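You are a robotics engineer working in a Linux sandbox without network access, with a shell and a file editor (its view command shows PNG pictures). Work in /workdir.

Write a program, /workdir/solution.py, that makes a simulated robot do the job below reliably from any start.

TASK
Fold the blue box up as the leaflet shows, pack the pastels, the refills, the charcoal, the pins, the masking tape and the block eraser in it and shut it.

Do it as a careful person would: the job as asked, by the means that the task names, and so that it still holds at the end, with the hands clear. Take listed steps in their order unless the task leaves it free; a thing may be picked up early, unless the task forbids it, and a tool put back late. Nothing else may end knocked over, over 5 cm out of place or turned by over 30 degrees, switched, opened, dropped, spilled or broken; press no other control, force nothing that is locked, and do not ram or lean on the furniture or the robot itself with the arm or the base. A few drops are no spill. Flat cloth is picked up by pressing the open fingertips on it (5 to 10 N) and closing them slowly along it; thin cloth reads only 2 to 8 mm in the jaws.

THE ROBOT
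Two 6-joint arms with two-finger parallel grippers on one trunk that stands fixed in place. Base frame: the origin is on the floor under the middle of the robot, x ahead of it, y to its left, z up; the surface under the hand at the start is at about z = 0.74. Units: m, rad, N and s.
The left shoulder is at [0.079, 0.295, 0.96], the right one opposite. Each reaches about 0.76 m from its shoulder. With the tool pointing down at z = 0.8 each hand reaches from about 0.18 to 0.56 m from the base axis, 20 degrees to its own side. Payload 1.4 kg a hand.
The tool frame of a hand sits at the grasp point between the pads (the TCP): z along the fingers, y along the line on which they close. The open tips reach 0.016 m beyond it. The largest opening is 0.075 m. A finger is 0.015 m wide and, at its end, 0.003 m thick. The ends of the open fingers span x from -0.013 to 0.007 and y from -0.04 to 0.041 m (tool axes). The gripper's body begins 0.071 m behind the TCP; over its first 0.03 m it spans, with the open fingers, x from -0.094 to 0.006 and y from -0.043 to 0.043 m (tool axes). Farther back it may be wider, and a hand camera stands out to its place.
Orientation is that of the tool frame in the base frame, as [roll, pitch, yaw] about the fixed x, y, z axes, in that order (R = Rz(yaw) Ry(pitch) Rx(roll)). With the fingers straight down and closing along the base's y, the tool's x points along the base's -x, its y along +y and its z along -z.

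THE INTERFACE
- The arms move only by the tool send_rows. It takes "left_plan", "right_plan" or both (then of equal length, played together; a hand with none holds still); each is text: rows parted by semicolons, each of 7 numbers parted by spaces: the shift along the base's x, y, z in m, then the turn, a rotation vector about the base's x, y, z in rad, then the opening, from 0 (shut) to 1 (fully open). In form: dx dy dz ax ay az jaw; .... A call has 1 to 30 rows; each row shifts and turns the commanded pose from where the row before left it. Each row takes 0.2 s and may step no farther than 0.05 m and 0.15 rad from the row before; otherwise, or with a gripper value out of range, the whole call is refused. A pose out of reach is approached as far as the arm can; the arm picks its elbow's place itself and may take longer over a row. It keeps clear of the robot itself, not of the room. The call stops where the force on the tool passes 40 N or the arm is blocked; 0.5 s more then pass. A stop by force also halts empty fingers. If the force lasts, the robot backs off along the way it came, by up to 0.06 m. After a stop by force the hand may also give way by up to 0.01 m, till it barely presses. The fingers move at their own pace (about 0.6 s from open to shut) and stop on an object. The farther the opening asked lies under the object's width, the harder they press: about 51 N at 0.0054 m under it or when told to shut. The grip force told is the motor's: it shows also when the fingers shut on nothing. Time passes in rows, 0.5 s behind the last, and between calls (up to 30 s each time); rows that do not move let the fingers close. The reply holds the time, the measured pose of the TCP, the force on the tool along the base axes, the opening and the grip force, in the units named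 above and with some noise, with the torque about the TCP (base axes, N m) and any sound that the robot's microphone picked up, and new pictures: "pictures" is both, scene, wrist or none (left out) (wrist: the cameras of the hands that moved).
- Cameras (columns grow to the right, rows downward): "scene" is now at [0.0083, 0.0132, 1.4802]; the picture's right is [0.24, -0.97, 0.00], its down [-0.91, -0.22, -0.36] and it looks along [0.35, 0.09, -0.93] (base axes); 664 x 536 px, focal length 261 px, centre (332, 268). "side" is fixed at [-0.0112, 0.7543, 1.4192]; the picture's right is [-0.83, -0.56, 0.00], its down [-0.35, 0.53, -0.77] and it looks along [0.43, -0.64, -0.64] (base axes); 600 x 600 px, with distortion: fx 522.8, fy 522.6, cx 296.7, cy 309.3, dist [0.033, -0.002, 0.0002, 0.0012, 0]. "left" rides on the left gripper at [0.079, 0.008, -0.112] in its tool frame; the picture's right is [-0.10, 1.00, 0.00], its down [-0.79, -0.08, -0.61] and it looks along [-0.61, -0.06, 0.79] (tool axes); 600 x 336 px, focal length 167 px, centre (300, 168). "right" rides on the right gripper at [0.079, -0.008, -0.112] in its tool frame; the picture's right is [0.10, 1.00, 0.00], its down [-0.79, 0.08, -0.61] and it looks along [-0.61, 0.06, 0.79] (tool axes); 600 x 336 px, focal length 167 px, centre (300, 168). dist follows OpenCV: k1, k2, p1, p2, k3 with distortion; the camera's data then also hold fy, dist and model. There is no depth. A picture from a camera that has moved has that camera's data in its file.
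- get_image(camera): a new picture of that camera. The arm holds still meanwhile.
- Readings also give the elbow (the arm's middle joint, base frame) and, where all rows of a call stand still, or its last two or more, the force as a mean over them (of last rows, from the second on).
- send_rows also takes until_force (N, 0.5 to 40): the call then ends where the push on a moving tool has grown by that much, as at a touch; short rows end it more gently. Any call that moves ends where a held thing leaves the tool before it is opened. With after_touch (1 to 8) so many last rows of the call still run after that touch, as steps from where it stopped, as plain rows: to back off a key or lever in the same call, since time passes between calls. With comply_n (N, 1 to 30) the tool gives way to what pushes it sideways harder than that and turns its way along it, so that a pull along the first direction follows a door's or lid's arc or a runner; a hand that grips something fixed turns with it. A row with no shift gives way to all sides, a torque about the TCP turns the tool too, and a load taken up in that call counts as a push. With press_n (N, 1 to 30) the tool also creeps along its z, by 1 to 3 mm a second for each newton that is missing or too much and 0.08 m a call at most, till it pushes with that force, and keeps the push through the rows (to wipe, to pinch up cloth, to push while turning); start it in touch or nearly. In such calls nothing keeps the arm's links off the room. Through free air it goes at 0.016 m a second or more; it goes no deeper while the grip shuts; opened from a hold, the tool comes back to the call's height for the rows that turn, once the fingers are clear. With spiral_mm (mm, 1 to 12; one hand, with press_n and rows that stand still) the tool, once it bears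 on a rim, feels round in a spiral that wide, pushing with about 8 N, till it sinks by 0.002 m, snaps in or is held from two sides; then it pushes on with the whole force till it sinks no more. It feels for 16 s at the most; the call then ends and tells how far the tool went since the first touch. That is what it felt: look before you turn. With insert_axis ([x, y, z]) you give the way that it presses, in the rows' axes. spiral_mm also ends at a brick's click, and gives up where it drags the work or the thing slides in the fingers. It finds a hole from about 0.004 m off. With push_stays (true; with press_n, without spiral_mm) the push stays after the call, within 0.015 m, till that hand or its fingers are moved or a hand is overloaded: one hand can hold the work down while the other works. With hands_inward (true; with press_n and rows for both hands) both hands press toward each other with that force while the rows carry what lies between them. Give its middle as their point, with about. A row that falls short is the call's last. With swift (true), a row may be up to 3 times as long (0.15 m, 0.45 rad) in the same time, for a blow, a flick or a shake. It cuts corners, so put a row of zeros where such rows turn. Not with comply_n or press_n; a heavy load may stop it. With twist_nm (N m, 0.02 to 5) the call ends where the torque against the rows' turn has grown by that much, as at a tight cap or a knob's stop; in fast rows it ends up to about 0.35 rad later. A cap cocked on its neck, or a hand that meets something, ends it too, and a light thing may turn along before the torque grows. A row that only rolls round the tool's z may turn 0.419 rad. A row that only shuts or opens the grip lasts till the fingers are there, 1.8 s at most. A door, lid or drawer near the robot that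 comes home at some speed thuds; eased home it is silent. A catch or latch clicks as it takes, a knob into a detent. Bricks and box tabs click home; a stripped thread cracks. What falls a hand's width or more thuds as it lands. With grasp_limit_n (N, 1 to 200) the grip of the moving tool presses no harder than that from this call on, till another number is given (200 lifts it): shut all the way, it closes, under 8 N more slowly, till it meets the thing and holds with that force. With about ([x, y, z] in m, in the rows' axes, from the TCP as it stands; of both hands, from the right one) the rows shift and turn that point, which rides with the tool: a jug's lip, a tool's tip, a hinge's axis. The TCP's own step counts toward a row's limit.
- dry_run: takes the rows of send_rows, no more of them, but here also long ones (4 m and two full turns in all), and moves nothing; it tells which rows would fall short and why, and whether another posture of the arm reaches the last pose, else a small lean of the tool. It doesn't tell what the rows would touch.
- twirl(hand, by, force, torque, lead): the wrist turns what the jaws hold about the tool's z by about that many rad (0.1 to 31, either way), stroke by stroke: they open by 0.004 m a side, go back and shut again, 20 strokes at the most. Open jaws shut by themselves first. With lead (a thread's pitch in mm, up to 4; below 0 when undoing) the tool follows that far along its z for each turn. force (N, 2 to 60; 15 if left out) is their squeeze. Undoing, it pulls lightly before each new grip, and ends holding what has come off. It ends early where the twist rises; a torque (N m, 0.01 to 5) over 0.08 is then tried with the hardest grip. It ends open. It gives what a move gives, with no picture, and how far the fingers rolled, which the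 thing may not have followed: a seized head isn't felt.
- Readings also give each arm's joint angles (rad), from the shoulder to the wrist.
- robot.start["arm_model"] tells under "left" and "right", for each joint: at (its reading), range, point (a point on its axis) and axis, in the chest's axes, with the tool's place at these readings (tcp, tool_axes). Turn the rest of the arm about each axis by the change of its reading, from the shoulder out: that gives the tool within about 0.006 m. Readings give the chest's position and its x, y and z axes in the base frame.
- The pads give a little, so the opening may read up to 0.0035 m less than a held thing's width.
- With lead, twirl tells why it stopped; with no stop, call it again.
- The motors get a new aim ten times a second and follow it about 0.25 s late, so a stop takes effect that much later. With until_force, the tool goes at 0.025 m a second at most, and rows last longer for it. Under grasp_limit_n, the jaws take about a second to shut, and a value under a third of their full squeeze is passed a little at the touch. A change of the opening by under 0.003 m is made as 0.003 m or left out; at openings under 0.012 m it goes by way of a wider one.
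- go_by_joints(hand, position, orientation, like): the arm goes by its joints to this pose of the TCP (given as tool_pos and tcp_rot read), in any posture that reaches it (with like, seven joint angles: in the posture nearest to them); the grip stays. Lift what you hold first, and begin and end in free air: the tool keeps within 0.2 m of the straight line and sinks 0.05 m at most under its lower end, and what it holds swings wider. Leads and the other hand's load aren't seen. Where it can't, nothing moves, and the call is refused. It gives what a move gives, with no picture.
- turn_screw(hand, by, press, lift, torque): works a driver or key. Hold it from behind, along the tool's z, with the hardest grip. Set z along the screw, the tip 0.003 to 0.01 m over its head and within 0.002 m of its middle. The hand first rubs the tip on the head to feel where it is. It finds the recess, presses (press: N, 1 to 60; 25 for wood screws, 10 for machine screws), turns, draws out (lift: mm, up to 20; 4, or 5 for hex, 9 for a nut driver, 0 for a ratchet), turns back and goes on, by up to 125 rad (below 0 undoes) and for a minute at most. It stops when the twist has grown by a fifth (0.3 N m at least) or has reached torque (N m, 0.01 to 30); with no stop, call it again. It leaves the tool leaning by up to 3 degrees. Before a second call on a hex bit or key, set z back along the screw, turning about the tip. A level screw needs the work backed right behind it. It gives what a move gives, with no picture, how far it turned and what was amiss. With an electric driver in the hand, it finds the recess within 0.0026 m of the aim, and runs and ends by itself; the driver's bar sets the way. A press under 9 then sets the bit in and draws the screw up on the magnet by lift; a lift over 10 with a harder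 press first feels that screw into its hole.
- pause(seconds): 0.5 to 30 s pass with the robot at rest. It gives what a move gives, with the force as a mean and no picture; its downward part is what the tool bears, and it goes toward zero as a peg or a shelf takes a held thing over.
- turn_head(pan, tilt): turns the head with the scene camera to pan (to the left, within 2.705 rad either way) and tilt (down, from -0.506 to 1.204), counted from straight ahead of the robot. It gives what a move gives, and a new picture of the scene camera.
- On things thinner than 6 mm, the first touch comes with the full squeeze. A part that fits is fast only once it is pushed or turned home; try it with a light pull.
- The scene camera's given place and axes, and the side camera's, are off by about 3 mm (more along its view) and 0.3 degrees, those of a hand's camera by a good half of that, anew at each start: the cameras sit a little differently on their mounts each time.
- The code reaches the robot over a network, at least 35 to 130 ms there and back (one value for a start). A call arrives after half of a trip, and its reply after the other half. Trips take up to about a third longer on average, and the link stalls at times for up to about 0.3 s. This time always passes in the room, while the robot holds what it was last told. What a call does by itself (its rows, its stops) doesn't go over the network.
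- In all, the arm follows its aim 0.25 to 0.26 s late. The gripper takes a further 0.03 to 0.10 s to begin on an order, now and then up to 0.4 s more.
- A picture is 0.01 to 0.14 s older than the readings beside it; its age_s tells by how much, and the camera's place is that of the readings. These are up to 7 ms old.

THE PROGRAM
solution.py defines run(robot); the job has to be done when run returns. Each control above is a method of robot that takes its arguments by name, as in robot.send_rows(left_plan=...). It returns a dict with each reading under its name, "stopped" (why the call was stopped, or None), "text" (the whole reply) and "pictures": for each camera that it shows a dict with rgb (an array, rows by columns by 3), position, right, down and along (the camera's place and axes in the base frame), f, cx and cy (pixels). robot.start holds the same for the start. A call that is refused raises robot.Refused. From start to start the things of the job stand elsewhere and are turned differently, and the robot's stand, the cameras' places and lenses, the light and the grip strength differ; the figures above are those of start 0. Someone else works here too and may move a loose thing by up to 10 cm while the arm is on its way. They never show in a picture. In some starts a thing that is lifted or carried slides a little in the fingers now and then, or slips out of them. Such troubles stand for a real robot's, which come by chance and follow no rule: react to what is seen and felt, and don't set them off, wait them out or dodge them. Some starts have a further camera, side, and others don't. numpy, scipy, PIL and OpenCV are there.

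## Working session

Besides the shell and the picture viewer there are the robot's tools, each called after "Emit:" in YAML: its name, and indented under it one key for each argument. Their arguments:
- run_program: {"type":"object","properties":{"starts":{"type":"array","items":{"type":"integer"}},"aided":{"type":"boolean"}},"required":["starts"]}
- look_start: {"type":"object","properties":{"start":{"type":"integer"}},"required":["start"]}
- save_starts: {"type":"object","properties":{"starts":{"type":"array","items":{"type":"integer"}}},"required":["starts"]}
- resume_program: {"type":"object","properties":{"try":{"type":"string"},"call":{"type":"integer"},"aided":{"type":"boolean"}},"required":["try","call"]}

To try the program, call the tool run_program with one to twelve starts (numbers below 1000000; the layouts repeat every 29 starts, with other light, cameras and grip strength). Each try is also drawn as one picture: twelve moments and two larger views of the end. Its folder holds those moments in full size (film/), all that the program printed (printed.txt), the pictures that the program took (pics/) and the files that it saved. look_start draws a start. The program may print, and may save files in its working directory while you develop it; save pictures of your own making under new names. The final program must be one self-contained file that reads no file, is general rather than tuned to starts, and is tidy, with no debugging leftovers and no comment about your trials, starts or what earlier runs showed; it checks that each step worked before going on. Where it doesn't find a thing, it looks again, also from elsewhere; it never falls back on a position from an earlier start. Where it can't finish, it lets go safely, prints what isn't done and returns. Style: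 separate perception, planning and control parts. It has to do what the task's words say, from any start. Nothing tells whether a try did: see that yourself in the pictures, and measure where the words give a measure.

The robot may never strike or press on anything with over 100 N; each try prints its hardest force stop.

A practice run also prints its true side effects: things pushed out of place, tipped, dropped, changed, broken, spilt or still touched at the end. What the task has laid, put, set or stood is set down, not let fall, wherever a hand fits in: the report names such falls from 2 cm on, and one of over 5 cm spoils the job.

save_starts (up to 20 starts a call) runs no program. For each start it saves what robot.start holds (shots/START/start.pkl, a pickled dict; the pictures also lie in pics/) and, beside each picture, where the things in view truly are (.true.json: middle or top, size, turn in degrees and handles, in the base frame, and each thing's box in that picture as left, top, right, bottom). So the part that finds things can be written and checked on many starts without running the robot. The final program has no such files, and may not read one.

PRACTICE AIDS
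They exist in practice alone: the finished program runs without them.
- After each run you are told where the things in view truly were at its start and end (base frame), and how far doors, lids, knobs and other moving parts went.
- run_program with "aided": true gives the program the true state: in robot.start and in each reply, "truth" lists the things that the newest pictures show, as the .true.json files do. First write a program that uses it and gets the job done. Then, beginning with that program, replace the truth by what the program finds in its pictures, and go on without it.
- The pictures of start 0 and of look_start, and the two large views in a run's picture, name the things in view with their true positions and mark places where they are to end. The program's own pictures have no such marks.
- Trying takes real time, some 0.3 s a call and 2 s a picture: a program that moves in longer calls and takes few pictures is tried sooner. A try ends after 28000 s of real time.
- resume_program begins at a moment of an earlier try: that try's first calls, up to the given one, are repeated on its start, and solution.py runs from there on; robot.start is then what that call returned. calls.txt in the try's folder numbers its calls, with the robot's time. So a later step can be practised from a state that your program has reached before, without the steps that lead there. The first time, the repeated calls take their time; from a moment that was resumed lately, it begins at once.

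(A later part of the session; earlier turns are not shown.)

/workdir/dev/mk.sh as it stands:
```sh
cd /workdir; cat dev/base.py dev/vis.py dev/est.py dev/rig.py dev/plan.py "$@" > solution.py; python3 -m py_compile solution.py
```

Emit:
run_program:
  starts: [5,0]
  aided: true

```text
start 5: the program ran to its end; ended at 1046 s after 458 calls; force stops 3, the hardest at 50 N; side effects: none; picture: runs/061_start5/film.png
truly, at the start (base frame, m): blue box middle [0.441, -0.107, 0.741], turned 6.0 degrees; pastels middle [0.598, 0.316, 0.753], turned 93.0 degrees; blue box inside top [0.441, -0.105, 0.743], turned 6.0 degrees; refills middle [0.484, -0.518, 0.753], turned 32.0 degrees; charcoal middle [0.513, 0.318, 0.753], turned 83.0 degrees; pins middle [0.444, -0.443, 0.753], turned 22.0 degrees; masking tape middle [0.428, 0.32, 0.754], turned 92.0 degrees; block eraser middle [0.404, -0.368, 0.753], turned 31.0 degrees; cork pad middle [0.444, -0.443, 0.742], turned 28.0 degrees; felt pad middle [0.513, 0.318, 0.742], turned 89.0 degrees; square button middle [0.58, -0.585, 0.748], turned -90.0 degrees; rocker button middle [0.58, -0.53, 0.748], turned -90.0 degrees; blue box lid flap middle [0.413, 0.17, 0.741], turned to 0.0 degrees (shut 90.0, open 0.0); handset back shell middle [0.553, -0.74, 0.75], turned -90.0 degrees; big round button middle [0.63, -0.585, 0.748], turned -90.0 degrees; square button middle [0.63, -0.53, 0.748], turned -90.0 degrees
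truly, at the end (base frame, m): blue box middle [0.368, -0.092, 0.741], turned -1.0 degrees; pastels middle [0.598, 0.316, 0.753], turned 93.0 degrees; blue box inside top [0.368, -0.09, 0.743], turned -1.0 degrees; refills middle [0.484, -0.518, 0.753], turned 32.0 degrees; charcoal middle [0.513, 0.318, 0.753], turned 83.0 degrees; pins middle [0.444, -0.443, 0.753], turned 22.0 degrees; masking tape middle [0.428, 0.32, 0.754], turned 92.0 degrees; block eraser middle [0.404, -0.368, 0.753], turned 31.0 degrees; cork pad middle [0.444, -0.443, 0.742], turned 28.0 degrees; blue box inner wall middle [0.366, -0.215, 0.799], turned to -14.8 degrees (shut 90.0, open 0.0); blue box wall top middle [0.366, -0.203, 0.775], turned to 37.3 degrees (shut 90.0, open 0.0); blue box left front ear middle [0.286, -0.163, 0.776], turned to 87.2 degrees (shut 90.0, open 0.0); blue box lid flap middle [0.372, 0.186, 0.756], turned to 0.0 degrees (shut 90.0, open 0.0); blue box front wall middle [0.366, -0.184, 0.757], turned to 39.6 degrees (shut 90.0, open 0.0); felt pad middle [0.513, 0.318, 0.742], turned 89.0 degrees; blue box right front ear middle [0.448, -0.166, 0.776], turned to 86.6 degrees (shut 90.0, open 0.0)
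truly, parts that move: blue box lid flap turns from 90 (shut) to 0 (open) degrees: 0 at the start, 0 to 0.1 on the way, 0 at the end; blue box left front ear turns from 90 (shut) to 0 (open) degrees: -0 at the start, -2.9 to 152.3 on the way, 87.2 at the end; blue box inner wall turns from 90 (shut) to 0 (open) degrees: 0 at the start, -51.2 to 98.5 on the way, -14.8 at the end; blue box wall top turns from 90 (shut) to 0 (open) degrees: -0 at the start, -5.1 to 79.5 on the way, 37.3 at the end; blue box front wall turns from 90 (shut) to 0 (open) degrees: -0 at the start, -0.3 to 118.3 on the way, 39.6 at the end; blue box lid turns from 90 (shut) to 0 (open) degrees: 0 at the start, -0.8 to 0.6 on the way, -0.3 at the end; blue box back wall turns from 90 (shut) to 0 (open) degrees: -0 at the start, -0.9 to 29.2 on the way, 4.2 at the end; blue box left lid wing turns from 90 (shut) to 0 (open) degrees: 0 at the start, 0 to 0.5 on the way, 0.5 at the end
| 0@12 pi:7 [Trouble stopped in row 3 (right hand): the force on the tool passed ] pi:7 pi:18 sw:79 | 1@66 pi:10 pi:22 sw:78 | 2@115 pi:12 pi:24 | 3@135 tu:85 | 4@157 tu:83 | 5@179 tu:83 | 6@200 tu:82 | 7@221 [Trouble stopped in row 18 (right hand): the force on the tool passed] cr:56,7/1,6/3 [Trouble left hand out of reach, approached as far as the arm can] cr:55,-6/1,15/3 cr:47/61,27/42,35/1 cr:48,32,-4 cr:46,21/34,14/-3 cr:30,1/37,45/1 cr:24/29,24/37,23/1 [Trouble stopped in row 17 (right hand): the force on the tool passed] cr:40/53,-1/38,44/-15 cr:37,31/37,-3/-15 FAILED t=1046 cpu=46

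start 0: the program ran to its end; ended at 1078 s after 470 calls; force stops 3, the hardest at 45 N; side effects: none; picture: runs/061_start0/film.png
truly, at the start (base frame, m): blue box middle [0.448, -0.008, 0.741], turned 14.0 degrees; pastels middle [0.371, 0.411, 0.753], turned -77.0 degrees; blue box inside top [0.448, -0.006, 0.743], turned 14.0 degrees; refills middle [0.54, -0.273, 0.753], turned 94.0 degrees; charcoal middle [0.455, 0.424, 0.753], turned -87.0 degrees; pins middle [0.455, -0.273, 0.753], turned 84.0 degrees; masking tape middle [0.539, 0.437, 0.754], turned -78.0 degrees; block eraser middle [0.37, -0.273, 0.753], turned 93.0 degrees; blue box lid flap middle [0.381, 0.262, 0.741], turned to 0.0 degrees (shut 90.0, open 0.0); blue box left lid wing middle [0.295, 0.153, 0.741], turned to 0.0 degrees (shut 90.0, open 0.0); blue box lid middle [0.402, 0.177, 0.741], turned to 0.0 degrees (shut 90.0, open 0.0); blue box back wall middle [0.424, 0.087, 0.741], turned to -0.0 degrees (shut 90.0, open 0.0); blue box left back ear middle [0.308, 0.057, 0.741], turned to 0.0 degrees (shut 90.0, open 0.0); blue box right lid wing middle [0.508, 0.206, 0.741], turned to 0.0 degrees (shut 90.0, open 0.0); blue box right back ear middle [0.541, 0.115, 0.741], turned to 0.0 degrees (shut 90.0, open 0.0); cork pad middle [0.455, -0.273, 0.742], turned 90.0 degrees
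truly, at the end (base frame, m): blue box middle [0.403, -0.013, 0.741], turned 22.0 degrees; pastels middle [0.371, 0.411, 0.753], turned -77.0 degrees; blue box inside top [0.402, -0.011, 0.743], turned 22.0 degrees; refills middle [0.54, -0.273, 0.753], turned 94.0 degrees; charcoal middle [0.455, 0.424, 0.753], turned -87.0 degrees; pins middle [0.455, -0.273, 0.753], turned 84.0 degrees; masking tape middle [0.539, 0.437, 0.754], turned -78.0 degrees; block eraser middle [0.37, -0.273, 0.753], turned 93.0 degrees; blue box lid flap middle [0.299, 0.245, 0.742], turned to 0.1 degrees (shut 90.0, open 0.0); felt pad middle [0.455, 0.424, 0.742], turned -81.0 degrees; cork pad middle [0.455, -0.273, 0.742], turned 90.0 degrees; blue box lid middle [0.332, 0.164, 0.742], turned to -0.1 degrees (shut 90.0, open 0.0); blue box right lid wing middle [0.432, 0.208, 0.742], turned to 0.4 degrees (shut 90.0, open 0.0); blue box left lid wing middle [0.229, 0.125, 0.742], turned to 0.2 degrees (shut 90.0, open 0.0); blue box left front ear middle [0.363, -0.108, 0.77], turned to 83.9 degrees (shut 90.0, open 0.0); blue box inner wall middle [0.442, -0.109, 0.8], turned to 5.4 degrees (shut 90.0, open 0.0)
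truly, parts that move: blue box lid flap turns from 90 (shut) to 0 (open) degrees: 0 at the start, 0 to 0.1 on the way, 0.1 at the end; blue box left lid wing turns from 90 (shut) to 0 (open) degrees: 0 at the start, 0 to 0.2 on the way, 0.2 at the end; blue box lid turns from 90 (shut) to 0 (open) degrees: 0 at the start, -0.1 to 0.4 on the way, -0.1 at the end; blue box back wall turns from 90 (shut) to 0 (open) degrees: -0 at the start, -1.1 to 9.1 on the way, 0.1 at the end; blue box left back ear turns from 90 (shut) to 0 (open) degrees: 0 at the start, -5 to 149.4 on the way, 85.9 at the end; blue box right lid wing turns from 90 (shut) to 0 (open) degrees: 0 at the start, 0 to 0.4 on the way, 0.4 at the end; blue box right back ear turns from 90 (shut) to 0 (open) degrees: 0 at the start, -0.2 to 133.2 on the way, 76.1 at the end; blue box left front ear turns from 90 (shut) to 0 (open) degrees: -0 at the start, -4.8 to 145.6 on the way, 83.9 at the end
| 0@12 [Lost the box is not where it was] pi:0 pi:7 pi:8 pi:17 sw:79 | 1@84 pi:1 pi:4 pi:5 pi:4 pi:5 pi:18 sw:78 | 2@192 pi:12 pi:22 | 3@213 tu:85 | 4@235 tu:80 | 5@256 [Trouble left hand out of reach, approached as far as the arm can] tu:65 tu:87 | 6@307 tu:78 | 7@328 [Trouble left hand out of reach, approached as far as the arm can] cr:-1,-1,18 [Trouble left hand out of reach, approached as far as the arm can] cr:-0,6/1,11/18 [Trouble left hand out of reach, approached as far as the arm can] cr:0,4/1,11/18 [Trouble stopped in row 3 (left hand): the force on the tool passed i] cr:-0,1,15 [Trouble stopped in row 3 (left hand): the force on the tool passed i] cr:-1,5/1,13/18 [Trouble left hand out of reach, approached as far as the arm can] cr:1,5/1,9/18 [Trouble left hand out of reach, approached as far as the arm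 can] cr:-1,6/1,11/18 [Trouble stopped in row 3 (left hand): the force on the tool passed i] cr:0,2,13/18 cr:42,37/61,28/5 FAILED t=1078 cpu=58
```

```bash
cd /workdir; cat runs/061_start5/trace.txt | awk -F'[# ]' '$2<300' | grep -v "^#[0-9]* STEP" | sed 's/  */ /g; s/box [-0-9,]* //' | cut -c1-150 | sed -n '1,200p' | awk 'NR<22 || NR>68'; grep -A2 -B3 "out of reach" runs/061_start0/trace.txt | cut -c1-150 | head -16
```

```text
#3 see get_ready:1951 s 323/323 (err -2.4,0.2,0.2) 
#6 see get_ready:1967 l+r 407/423 (err 0.1,1.3,0.2) 
#9 see get_ready:1967 l+r 409/439 (err -0.2,0.9,0.2) 
#12 see get_ready:1967 l+r 340/361 (err -0.2,0.7,0.2) 
#12 Pinch near room 19 hand=right offset=0 sense=-1 roll=37 
#15 see pinch_up:2029 r 182/202 (err -0.6,1.7,0.2) 
#24 see measure:1941 r 242/249 (err 0.0,1.8,0.1) nea=7/7 s1.00
#24 => @12 pinch_up ('near',) (err 0.0,1.8,0.1) nea=7/7
#24 Pinch near room 19 hand=right offset=0 sense=-1 roll=37 
#26 see pinch_up:2029 r 181/213 (err 0.6,1.1,-0.1) 
#31 STOP pinch_up:2032 stopped in row 3 (right hand): the force on the tool passed its limit at 40 N (the readings are from
#31 TROUBLE Trouble stopped in row 3 (right hand): the force on the tool passed its limit at 40 N (t
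#36 see measure:1941 r 206/232 (err 0.3,0.3,0.4) nea=7/7 s0.84
#36 => @24 pinch_up ('near',) (err 0.3,0.3,0.4) nea=7/7
#36 Pinch near room 20 hand=right offset=0 sense=-1 roll=37 
#38 see pinch_up:2029 r 171/207 (err 0.2,1.5,0.3) 
#47 see measure:1941 r 251/269 (err 0.2,1.3,0.7) nea=18/18 s0.88
#47 => @36 pinch_up ('near',) (err 0.2,1.3,0.7) nea=18/18
#47 Sweep near room 20 hand=right offset=0 sense=-1 tilt=0 peak=141 hold 0,150 
#50 see prepare:2018 l 216/216 (err 0.4,0.3,0.7) 
#55 see sweep_over:2049 r 148/154 (err 0.1,1.2,0.8) 
#224 see prepare:2018 l 180/206 (err -1.8,0.4,0.5) 
#229 see crack_strip:2080 r 146/152 (err 0.0,-1.6,-0.1) 
#241 STOP crack_strip:2090 stopped in row 18 (right hand): the force on the tool passed its limit at 50 N (the readings are fro
#241 TROUBLE Trouble stopped in row 18 (right hand): the force on the tool passed its limit at 50 N (
#247 see measure:1941 r 135/161 (err -2.0,-0.0,0.6) fro=60/62 top=26/2 inn=50/3 !nea=79/63 !far=78/62 s0.81 s0.49 s0.50
#250 see measure:1941 r+l 244/281 (err -0.5,1.2,1.1) fro=56/58 top=7/1 inn=6/3 !far=71/62 s0.92 s0.94 s0.97
#250 => @221 crack_strip () (err -0.5,1.2,1.1) fro=56/58 top=7/1 inn=6/3 !far=71/62
#250 Crack room 18 hand=right offset=-15 tilt=10 hold -40,100 
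#252 see prepare:2018 l 198/214 (err -5.5,0.8,0.5) 
#255 TROUBLE Trouble left hand out of reach, approached as far as the arm can
#261 see measure:1941 r 174/187 (err 0.7,-2.1,0.6) fro=55/57 top=-6/1 inn=15/3 s1.00 s1.00 s1.00
#261 => @250 crack_strip () (err 0.7,-2.1,0.6) fro=55/57 top=-6/1 inn=15/3
#261 Crack room 18 hand=right offset=-15 tilt=10 hold -40,100 
#264 see prepare:2018 l 209/217 (err -3.1,-0.3,0.8) 
#269 see crack_strip:2080 r 133/166 (err 0.7,7.3,-0.6 tilt 4) 
#288 see measure:1941 r 154/199 (err 1.0,10.9,0.7) fro=47/61 top=27/42 inn=35/1 !nfe=93/87 s0.90 s0.90 s0.86
#288 => @261 crack_strip () (err 1.0,10.9,0.7) fro=47/61 top=27/42 inn=35/1 !nfe=93/87
#288 Crack room 18 hand=right offset=-15 tilt=10 hold -40,100 
#291 see prepare:2018 l 184/203 (err -3.5,1.4,1.0) 
#296 see crack_strip:2080 r 102/120 (err 2.7,2.3,0.4 tilt 4) 
#256 EarTurn near back ear room 19 hand=left first=32 peak=146 hold 0,-100 
#258   see prepare:2018 r 143/146 box 333,-19,3 (err -7.8,2.6,-0.1) 
#263   see turn_ear:2063 l 95/139 box 334,-21,3 (err -6.9,1.1,-0.4) 
#268 TROUBLE Trouble left hand out of reach, approached as far as the arm can
#277   see measure:1941 l 176/198 box 317,-15,0 (err -5.2,1.7,0.4) nbe=117/65 s0.45
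#280   see measure:1941 l+r 304/531 box 316,-14,0 (err -6.4,3.0,0.3) nbe=13/65 s0.30
--
#336   see slide:2006 l 67/71 box 382,1,23 (err -4.6,3.0,-1.0) 
#336 Crack  room 14 hand=right offset=-15 tilt=0 hold 0,100 
#338   see prepare:2018 l 167/178 box 381,0,23 (err -6.4,2.1,-0.7) 
#341 TROUBLE Trouble left hand out of reach, approached as far as the arm can
#347   see measure:1941 r 195/205 box 387,7,23 (err -5.1,3.3,0.2) fro=-1/-0 top=-1/1 inn=18/18 s1.00 s1.00 s1.00
#347 => @328 crack_strip () box 387,7,23 (err -5.1,3.3,0.2) fro=-1/-0 top=-1/1 inn=18/18
#347 Crack  room 14 hand=right offset=-15 tilt=10 hold -40,100 
#350   see prepare:2018 l 182/192 box 388,7,23 (err -4.2,3.0,0.3) 
#353 TROUBLE Trouble left hand out of reach, approached as far as the arm can
```

```bash
cd /workdir; ls; ls src d2; wc -l src/*; cat d2/mk.sh
```

```text
__pycache__
d2
dev
pics
runs
shots
solution.py
src
start0
tmp
d2:
all.sh
hooks.py
mk.sh
mock.py
off.py

src:
a_geometry.py
b_models.py
c_perception.py
e_planning.py
f_control.py
g_workcell.py
h_skills.py
k_job.py
   104 src/a_geometry.py
   224 src/b_models.py
   567 src/c_perception.py
   723 src/e_planning.py
   171 src/f_control.py
   175 src/g_workcell.py
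   193 src/h_skills.py
   108 src/k_job.py
  2265 total
# mk.sh ["python settings"] : development build;  mk.sh final : the program itself
cd /workdir; python3 - "$1" <<'P'
import glob,sys
s='\n\n\n'.join(open(f).read().strip('\n') for f in sorted(glob.glob('src/[a-z]_*.py')))+'\n'
if sys.argv[1]!='final': s+=open('d2/hooks.py').read()+sys.argv[1].replace('\\n','\n')+'\n'
open('solution.py','w').write(s); compile(s,'solution.py','exec')
P
```

```bash
cd /workdir; cat src/a_geometry.py src/b_models.py
```

```text
"""Fold the blue mailer box, pack six things in it and shut it.

The file has these parts: geometry, models, perception, planning, control, skills, job.
Lengths are in mm, forces in N and angles in degrees; only joint angles and rotation
vectors are in rad.

The box frame lies under the middle of the floor panel: u runs across the blank, away
from the robot, v along it toward the lid, z up.  "Near" and "far" are as the robot sees
them.  The angle of a crease is 0 where the card lies flat.
"""
import itertools
import re
from copy import copy
from dataclasses import dataclass, replace
from typing import NamedTuple

import cv2
import numpy as np

# ======================================================================================
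# Geometry
# ======================================================================================

DEG = np.pi / 180
X, Y, Z = np.eye(3)
ZERO = np.zeros(3)


def length(vectors):
    return np.sqrt(np.einsum("...i,...i", vectors, vectors))


def rotation(vector):
    return cv2.Rodrigues(np.asarray(vector, float))[0]


def rotation_vector(matrix):
    """Of one matrix, or of a stack of them."""
    sine = (matrix[..., [2, 0, 1], [1, 2, 0]] - matrix[..., [1, 2, 0], [2, 0, 1]]) / 2
    size = np.maximum(length(sine), 1e-12)
    return sine * (np.arctan2(size, (np.trace(matrix, 0, -2, -1) - 1) / 2) / size)[..., None]


def about(axis, degrees):
    return rotation(axis * degrees * DEG)


def frame(turn=np.eye(3), origin=ZERO):
    pose = np.eye(4)
    pose[:3, :3], pose[:3, 3] = turn, origin
    return pose


def apply(pose, points):
    """A point or rows of points, moved by a pose or by each of a stack of poses."""
    points = np.asarray(points, float)
    shift = pose[..., :3, 3] if points.ndim == 1 else pose[..., None, :3, 3]
    return points @ pose[..., :3, :3].swapaxes(-1, -2) + shift


def invert(pose):
    return frame(pose[:3, :3].T, -pose[:3, :3].T @ pose[:3, 3])


def difference(goal, pose):
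    """The shift and the rotation vector that lead from a pose to a goal."""
    turn = goal[..., :3, :3] @ pose[..., :3, :3].swapaxes(-1, -2)
    return np.concatenate([goal[..., :3, 3] - pose[..., :3, 3], rotation_vector(turn)], -1)


def blend(first, second, share):
    return twisted(share * difference(second, first), first[:3, 3]) @ first


def twisted(twist, pivot):
    """The motion that shifts by twist[:3] and turns by twist[3:] about a pivot."""
    turn = rotation(twist[3:])
    return frame(turn, pivot + twist[:3] - turn @ pivot)


def direction(degrees):
    return np.array([cos(degrees), sin(degrees)])


def heading(vector):
    return np.arctan2(vector[..., 1], vector[..., 0]) / DEG


def wrap(degrees, period=360):
    return (degrees + period / 2) % period - period / 2


def sin(degrees):
    return np.sin(degrees * DEG)


def cos(degrees):
    return np.cos(degrees * DEG)


def lattice(*axes):
    return np.array(list(itertools.product(*axes)), float)


# ======================================================================================
# Models: the arms and the box
# ======================================================================================

HANDS = ("left", "right")
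OTHER = {"left": "right", "right": "left"}
SIDE = {"left": 1, "right": -1}
JOINTS = [0, 1, 3, 4, 5, 6]             # the six that move, of the seven that are read
TABLE = 740.0
OPEN = 75.0
DOWN = np.diag([-1.0, 1.0, -1.0])       # fingers down, hand camera toward the robot
TIP = np.array([-1.5, 0.0, 16.5])       # between the fingertips, in the tool frame
TIP_CORNER = np.array([6.0, 0.0, 16.5])  # what touches first when the fingers lean forward


class Chain:
    """Kinematics of one arm, as its motors read; for one posture or for a stack of them."""

    def __init__(self, start, hand):
        model = start["arm_model"][hand]
        chest = frame(np.array(start["chest axes"]).T, 1000 * np.array(start["chest position"]))
        self.zero = np.array(model["at"])[JOINTS]
        self.low, self.high = np.array(model["range"])[JOINTS].T
        self.points = apply(chest, 1000 * np.array(model["point"])[JOINTS])
        axes = np.array(model["axis"])[JOINTS] @ chest[:3, :3].T
        self.axes = axes / length(axes)[:, None]
        self.screws = np.zeros((6, 4, 4))
        self.screws[:, :3, :3] = np.cross(np.eye(3), self.axes[:, None])
        self.screws[:, :3, 3] = np.cross(self.points, self.axes)
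        turn = rotation(rotation_vector(chest[:3, :3] @ np.array(model["tool_axes"]).T @ DOWN))
        self.tool = frame(turn @ DOWN, apply(chest, 1000 * np.array(model["tcp"])))

    def forward(self, angles):
        """The tool's pose, and a point on and the direction of each joint's axis."""
        turns = (angles - self.zero)[..., None, None]
        links = (np.eye(4) + np.sin(turns) * self.screws
                 + (1 - np.cos(turns)) * (self.screws @ self.screws))
        for joint in range(1, 6):
            links[..., joint, :, :] = links[..., joint - 1, :, :] @ links[..., joint, :, :]
        points, axes = (np.einsum("...jab,jb->...ja", links[..., :3, :3], vectors)
                        for vectors in (self.points, self.axes))
        return links[..., 5, :, :] @ self.tool, points + links[..., :3, 3], axes

    def jacobian(self, angles):
        pose, points, axes = self.forward(angles)
        sweeps = np.cross(axes, pose[..., None, :3, 3] - points)
        return pose, np.concatenate([sweeps, axes], -1).swapaxes(-1, -2)

    def bearing(self, points):
        return heading(points - self.points[0])

    def solve(self, goal, angles=None, rounds=10):
        """The joint angles nearest to a pose, and by how much they miss it."""
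        if angles is None:
            bearing = self.bearing(apply(goal, [-44, 0, -167]))
            angles = np.tile([0, 0.7, 1.5, 0.6, 1.57, 0], bearing.shape + (1,))
            swivel = wrap(bearing - self.bearing(self.points[3])) * DEG
            angles[..., 0] = self.zero[0] + swivel * self.axes[0, 2]
        weights = np.array([1, 1, 1, 200, 200, 200])
        for _ in range(rounds):
            pose, jacobian = self.jacobian(angles)
            error = weights * difference(goal, pose)
            if length(error).max() < 0.02:
                break
            rows = jacobian.swapaxes(-1, -2) * weights
            step = np.linalg.solve(rows @ rows.swapaxes(-1, -2) + 20 * np.eye(6),
                                   rows @ error[..., None])[..., 0]
            step *= 0.5 / np.maximum(abs(step).max(-1, keepdims=True), 0.5)
            angles = np.clip(angles + step, self.low, self.high)
        return angles, length(error)

    def slack(self, angles):
        """The way left to a joint's stop or to the stretched elbow."""
        return np.minimum(np.minimum(angles - self.low, self.high - angles).min(-1),
                          angles[..., 2] - 0.55)


# The arm as balls.  On the hand: x, y, z and radius in the tool frame, the first four
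# riding on the fingers.  On the links: shares of the joints' points, and radius.
HAND_BALLS = np.array([
    [-7, -23, -5, 13], [1, 6, 2, 6], [-4, 7, -51, 8], [-5, 15, -26, 14], [-76, 50, -66, 4],
    [-76, -50, -66, 4], [-5, 40, -68, 10], [-6, -44, -60, 11], [-63, 4, -93, 26],
    [-40, -7, -135, 32], [80, 6, -119, 9], [29, -5, -121, 8], [-52, 5, -184, 36]], float)
LINK_BALLS = np.array([
    [0, 0, 1, 0, 0, 0, 53], [0, 0, 0, 1, 0, 0, 50], [0, 0, .33, .67, 0, 0, 39],
    [0, 0, .67, .33, 0, 0, 44], [0, 0, 0, 0, 1, 0, 47], [0, 0, 0, .5, .5, 0, 50]])
RADII = np.r_[HAND_BALLS[:, 3], LINK_BALLS[:, 6]]
PALM = lattice(np.linspace(-94, 6, 6), np.linspace(-43, 43, 5), [-71, -101])
HAND_BODY = np.r_[PALM, lattice([30, 60, 80, 98], [-22, 0, 22], [-100, -135]),
                  lattice([-79, -44, -9], [-35, 0, 35], [-130, -165])]


def finger_points(gap, side, heights=(8, 20, 32, 44, 58, 72)):
    """Points on one finger (tool frame), at these distances from its tip."""
    return np.array([[x, side * (gap / 2 + y), TIP[2] - height] for height in heights
                     for x in (-9 - 0.45 * height, -1.5, 6) for y in (0, 3 + 0.28 * height)])


def hand_points(gap):
    return np.r_[HAND_BODY, finger_points(gap, 1), finger_points(gap, -1)]


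def arm_balls(chain, angles, gap):
    pose, points, _ = chain.forward(angles)
    spread = np.outer([1, -1, 1, -1] + [0] * 9, Y) * np.asarray(gap)[..., None, None] / 2
    return np.concatenate([apply(pose, HAND_BALLS[:, :3] + spread), LINK_BALLS[:, :6] @ points], -2)


CARD = 2.8


@dataclass(frozen=True)
class Panel:
    """A piece of the blank, in the box frame with the blank flat."""
    parent: str
    hinge: tuple        # a point on its crease
    outward: float      # heading from the crease to the opposite edge
    outline: list

    @property
    def across(self):
        return np.r_[direction(self.outward), 0]

    @property
    def axis(self):
        return np.cross(self.across, Z)

    @property
    def depth(self):
        """From the hinge point straight across to the opposite edge."""
        corners = np.array(self.outline) - self.hinge
        along, across = corners @ self.axis[:2], corners @ self.across[:2]
        return np.interp(0, *np.transpose(sorted(zip(along[across > 1], across[across > 1]))))

    @property
    def width(self):
        return np.ptp(np.array(self.outline) @ self.axis[:2])


def blank_panels():
    def mirrored(half):
        return half + [(-u, v) for u, v in half[::-1]]

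    panels = {
        "floor": Panel("", (0, 0), 0, mirrored([(96.4, -74.1), (96.4, 74.1)])),
        "front": Panel("floor", (0, -74.1), -90, mirrored([(97.8, -121.2), (97.8, -74.1)])),
        "top": Panel("front", (0, -121.2), -90, mirrored([(93.6, -127.9), (93.6, -121.2)])),
        "inner": Panel("top", (0, -127.9), -90, mirrored([
            (36, -172.6), (37.5, -175.4), (68.5, -175.4), (70, -172.6), (90.5, -172.6),
            (93.6, -127.9)])),
        "back": Panel("floor", (0, 74.1), 90, mirrored([(96.4, 74.1), (96.4, 122)])),
        "lid": Panel("back", (0, 121.2), 90, mirrored([(92.5, 121.2), (92.5, 259.2)])),
        "flap": Panel("lid", (0, 259.2), 90, mirrored([(87, 259.2), (75, 297.5)]))}
    for side, sign, outward in (("near", -1, 180), ("far", 1, 0)):
        for name, parent, hinge, way, outline in (
                (side, "floor", (96.4, 0), outward,
                 [(96.4, -71.5), (143.4, -71.5), (143.4, 71.5), (96.4, 71.5)]),
                (side + " front ear", side, (120, -70.8), -90,
                 [(99.6, -130), (131, -130), (141.5, -110.5), (141.5, -70.8), (99.6, -70.8)]),
                (side + " back ear", side, (120, 70.5), 90,
                 [(99.6, 70.5), (141.5, 70.5), (141.5, 105), (131, 125), (99.6, 125)]),
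                (side + " wing", "lid", (92, 203), outward,
                 [(92, 127), (98.5, 128), (105, 132), (112, 139), (121, 151.5), (131, 169),
                  (131, 237), (92, 252)])):
            panels[name] = Panel(parent, (sign * hinge[0], hinge[1]), way,
                                 [(sign * u, v) for u, v in outline][::sign])
    return panels


PANELS = blank_panels()
CREASES = [name for name in PANELS if name != "floor"]
SIDES = ("near", "far")
STRIP = ("front", "top", "inner")       # the three panels of the double front wall


def lineage(name):
    """The creases that carry a panel."""
    return [] if name == "floor" else [name] + lineage(PANELS[name].parent)


def panel_frames(angles):
    """For each panel the motion from the flat blank to where it is."""
    frames = {"floor": np.eye(4)}
    for name in CREASES:
        panel = PANELS[name]
        fold = np.r_[ZERO, panel.axis * angles.get(name, 0) * DEG]
        frames[name] = frames[panel.parent] @ twisted(fold, np.r_[panel.hinge, CARD / 2])
    return frames


def crease_moment(name, angle, rest):
    """The moment (N mm) that holds a crease at an angle beyond where it rests."""
    per_mm = np.interp(angle, [45, 86, 120, 160], [1.7, 1.25, 1.0, 0.9])
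    return PANELS[name].width * per_mm * np.clip((angle - rest) / 25, 0, 1)


@dataclass(frozen=True)
class Box:
    x: float
    y: float
    yaw: float
    angles: dict

    @property
    def pose(self):
        return frame(about(Z, self.yaw), (self.x, self.y, TABLE))

    def folded(self, angles):
        return replace(self, angles={**self.angles, **angles})

    def placed(self, x, y, yaw):
        return replace(self, x=x, y=y, yaw=yaw)

    def toward(self, other, share):
        return self.placed(*(a + share * (b - a) for a, b in
                             ((self.x, other.x), (self.y, other.y), (self.yaw, other.yaw))))

    def corners(self):
        """The corners of all panels, in the base frame."""
        frames = panel_frames(self.angles)
        return np.vstack([apply(self.pose @ frames[name], [(*p, 0) for p in panel.outline])
                          for name, panel in PANELS.items()])
```

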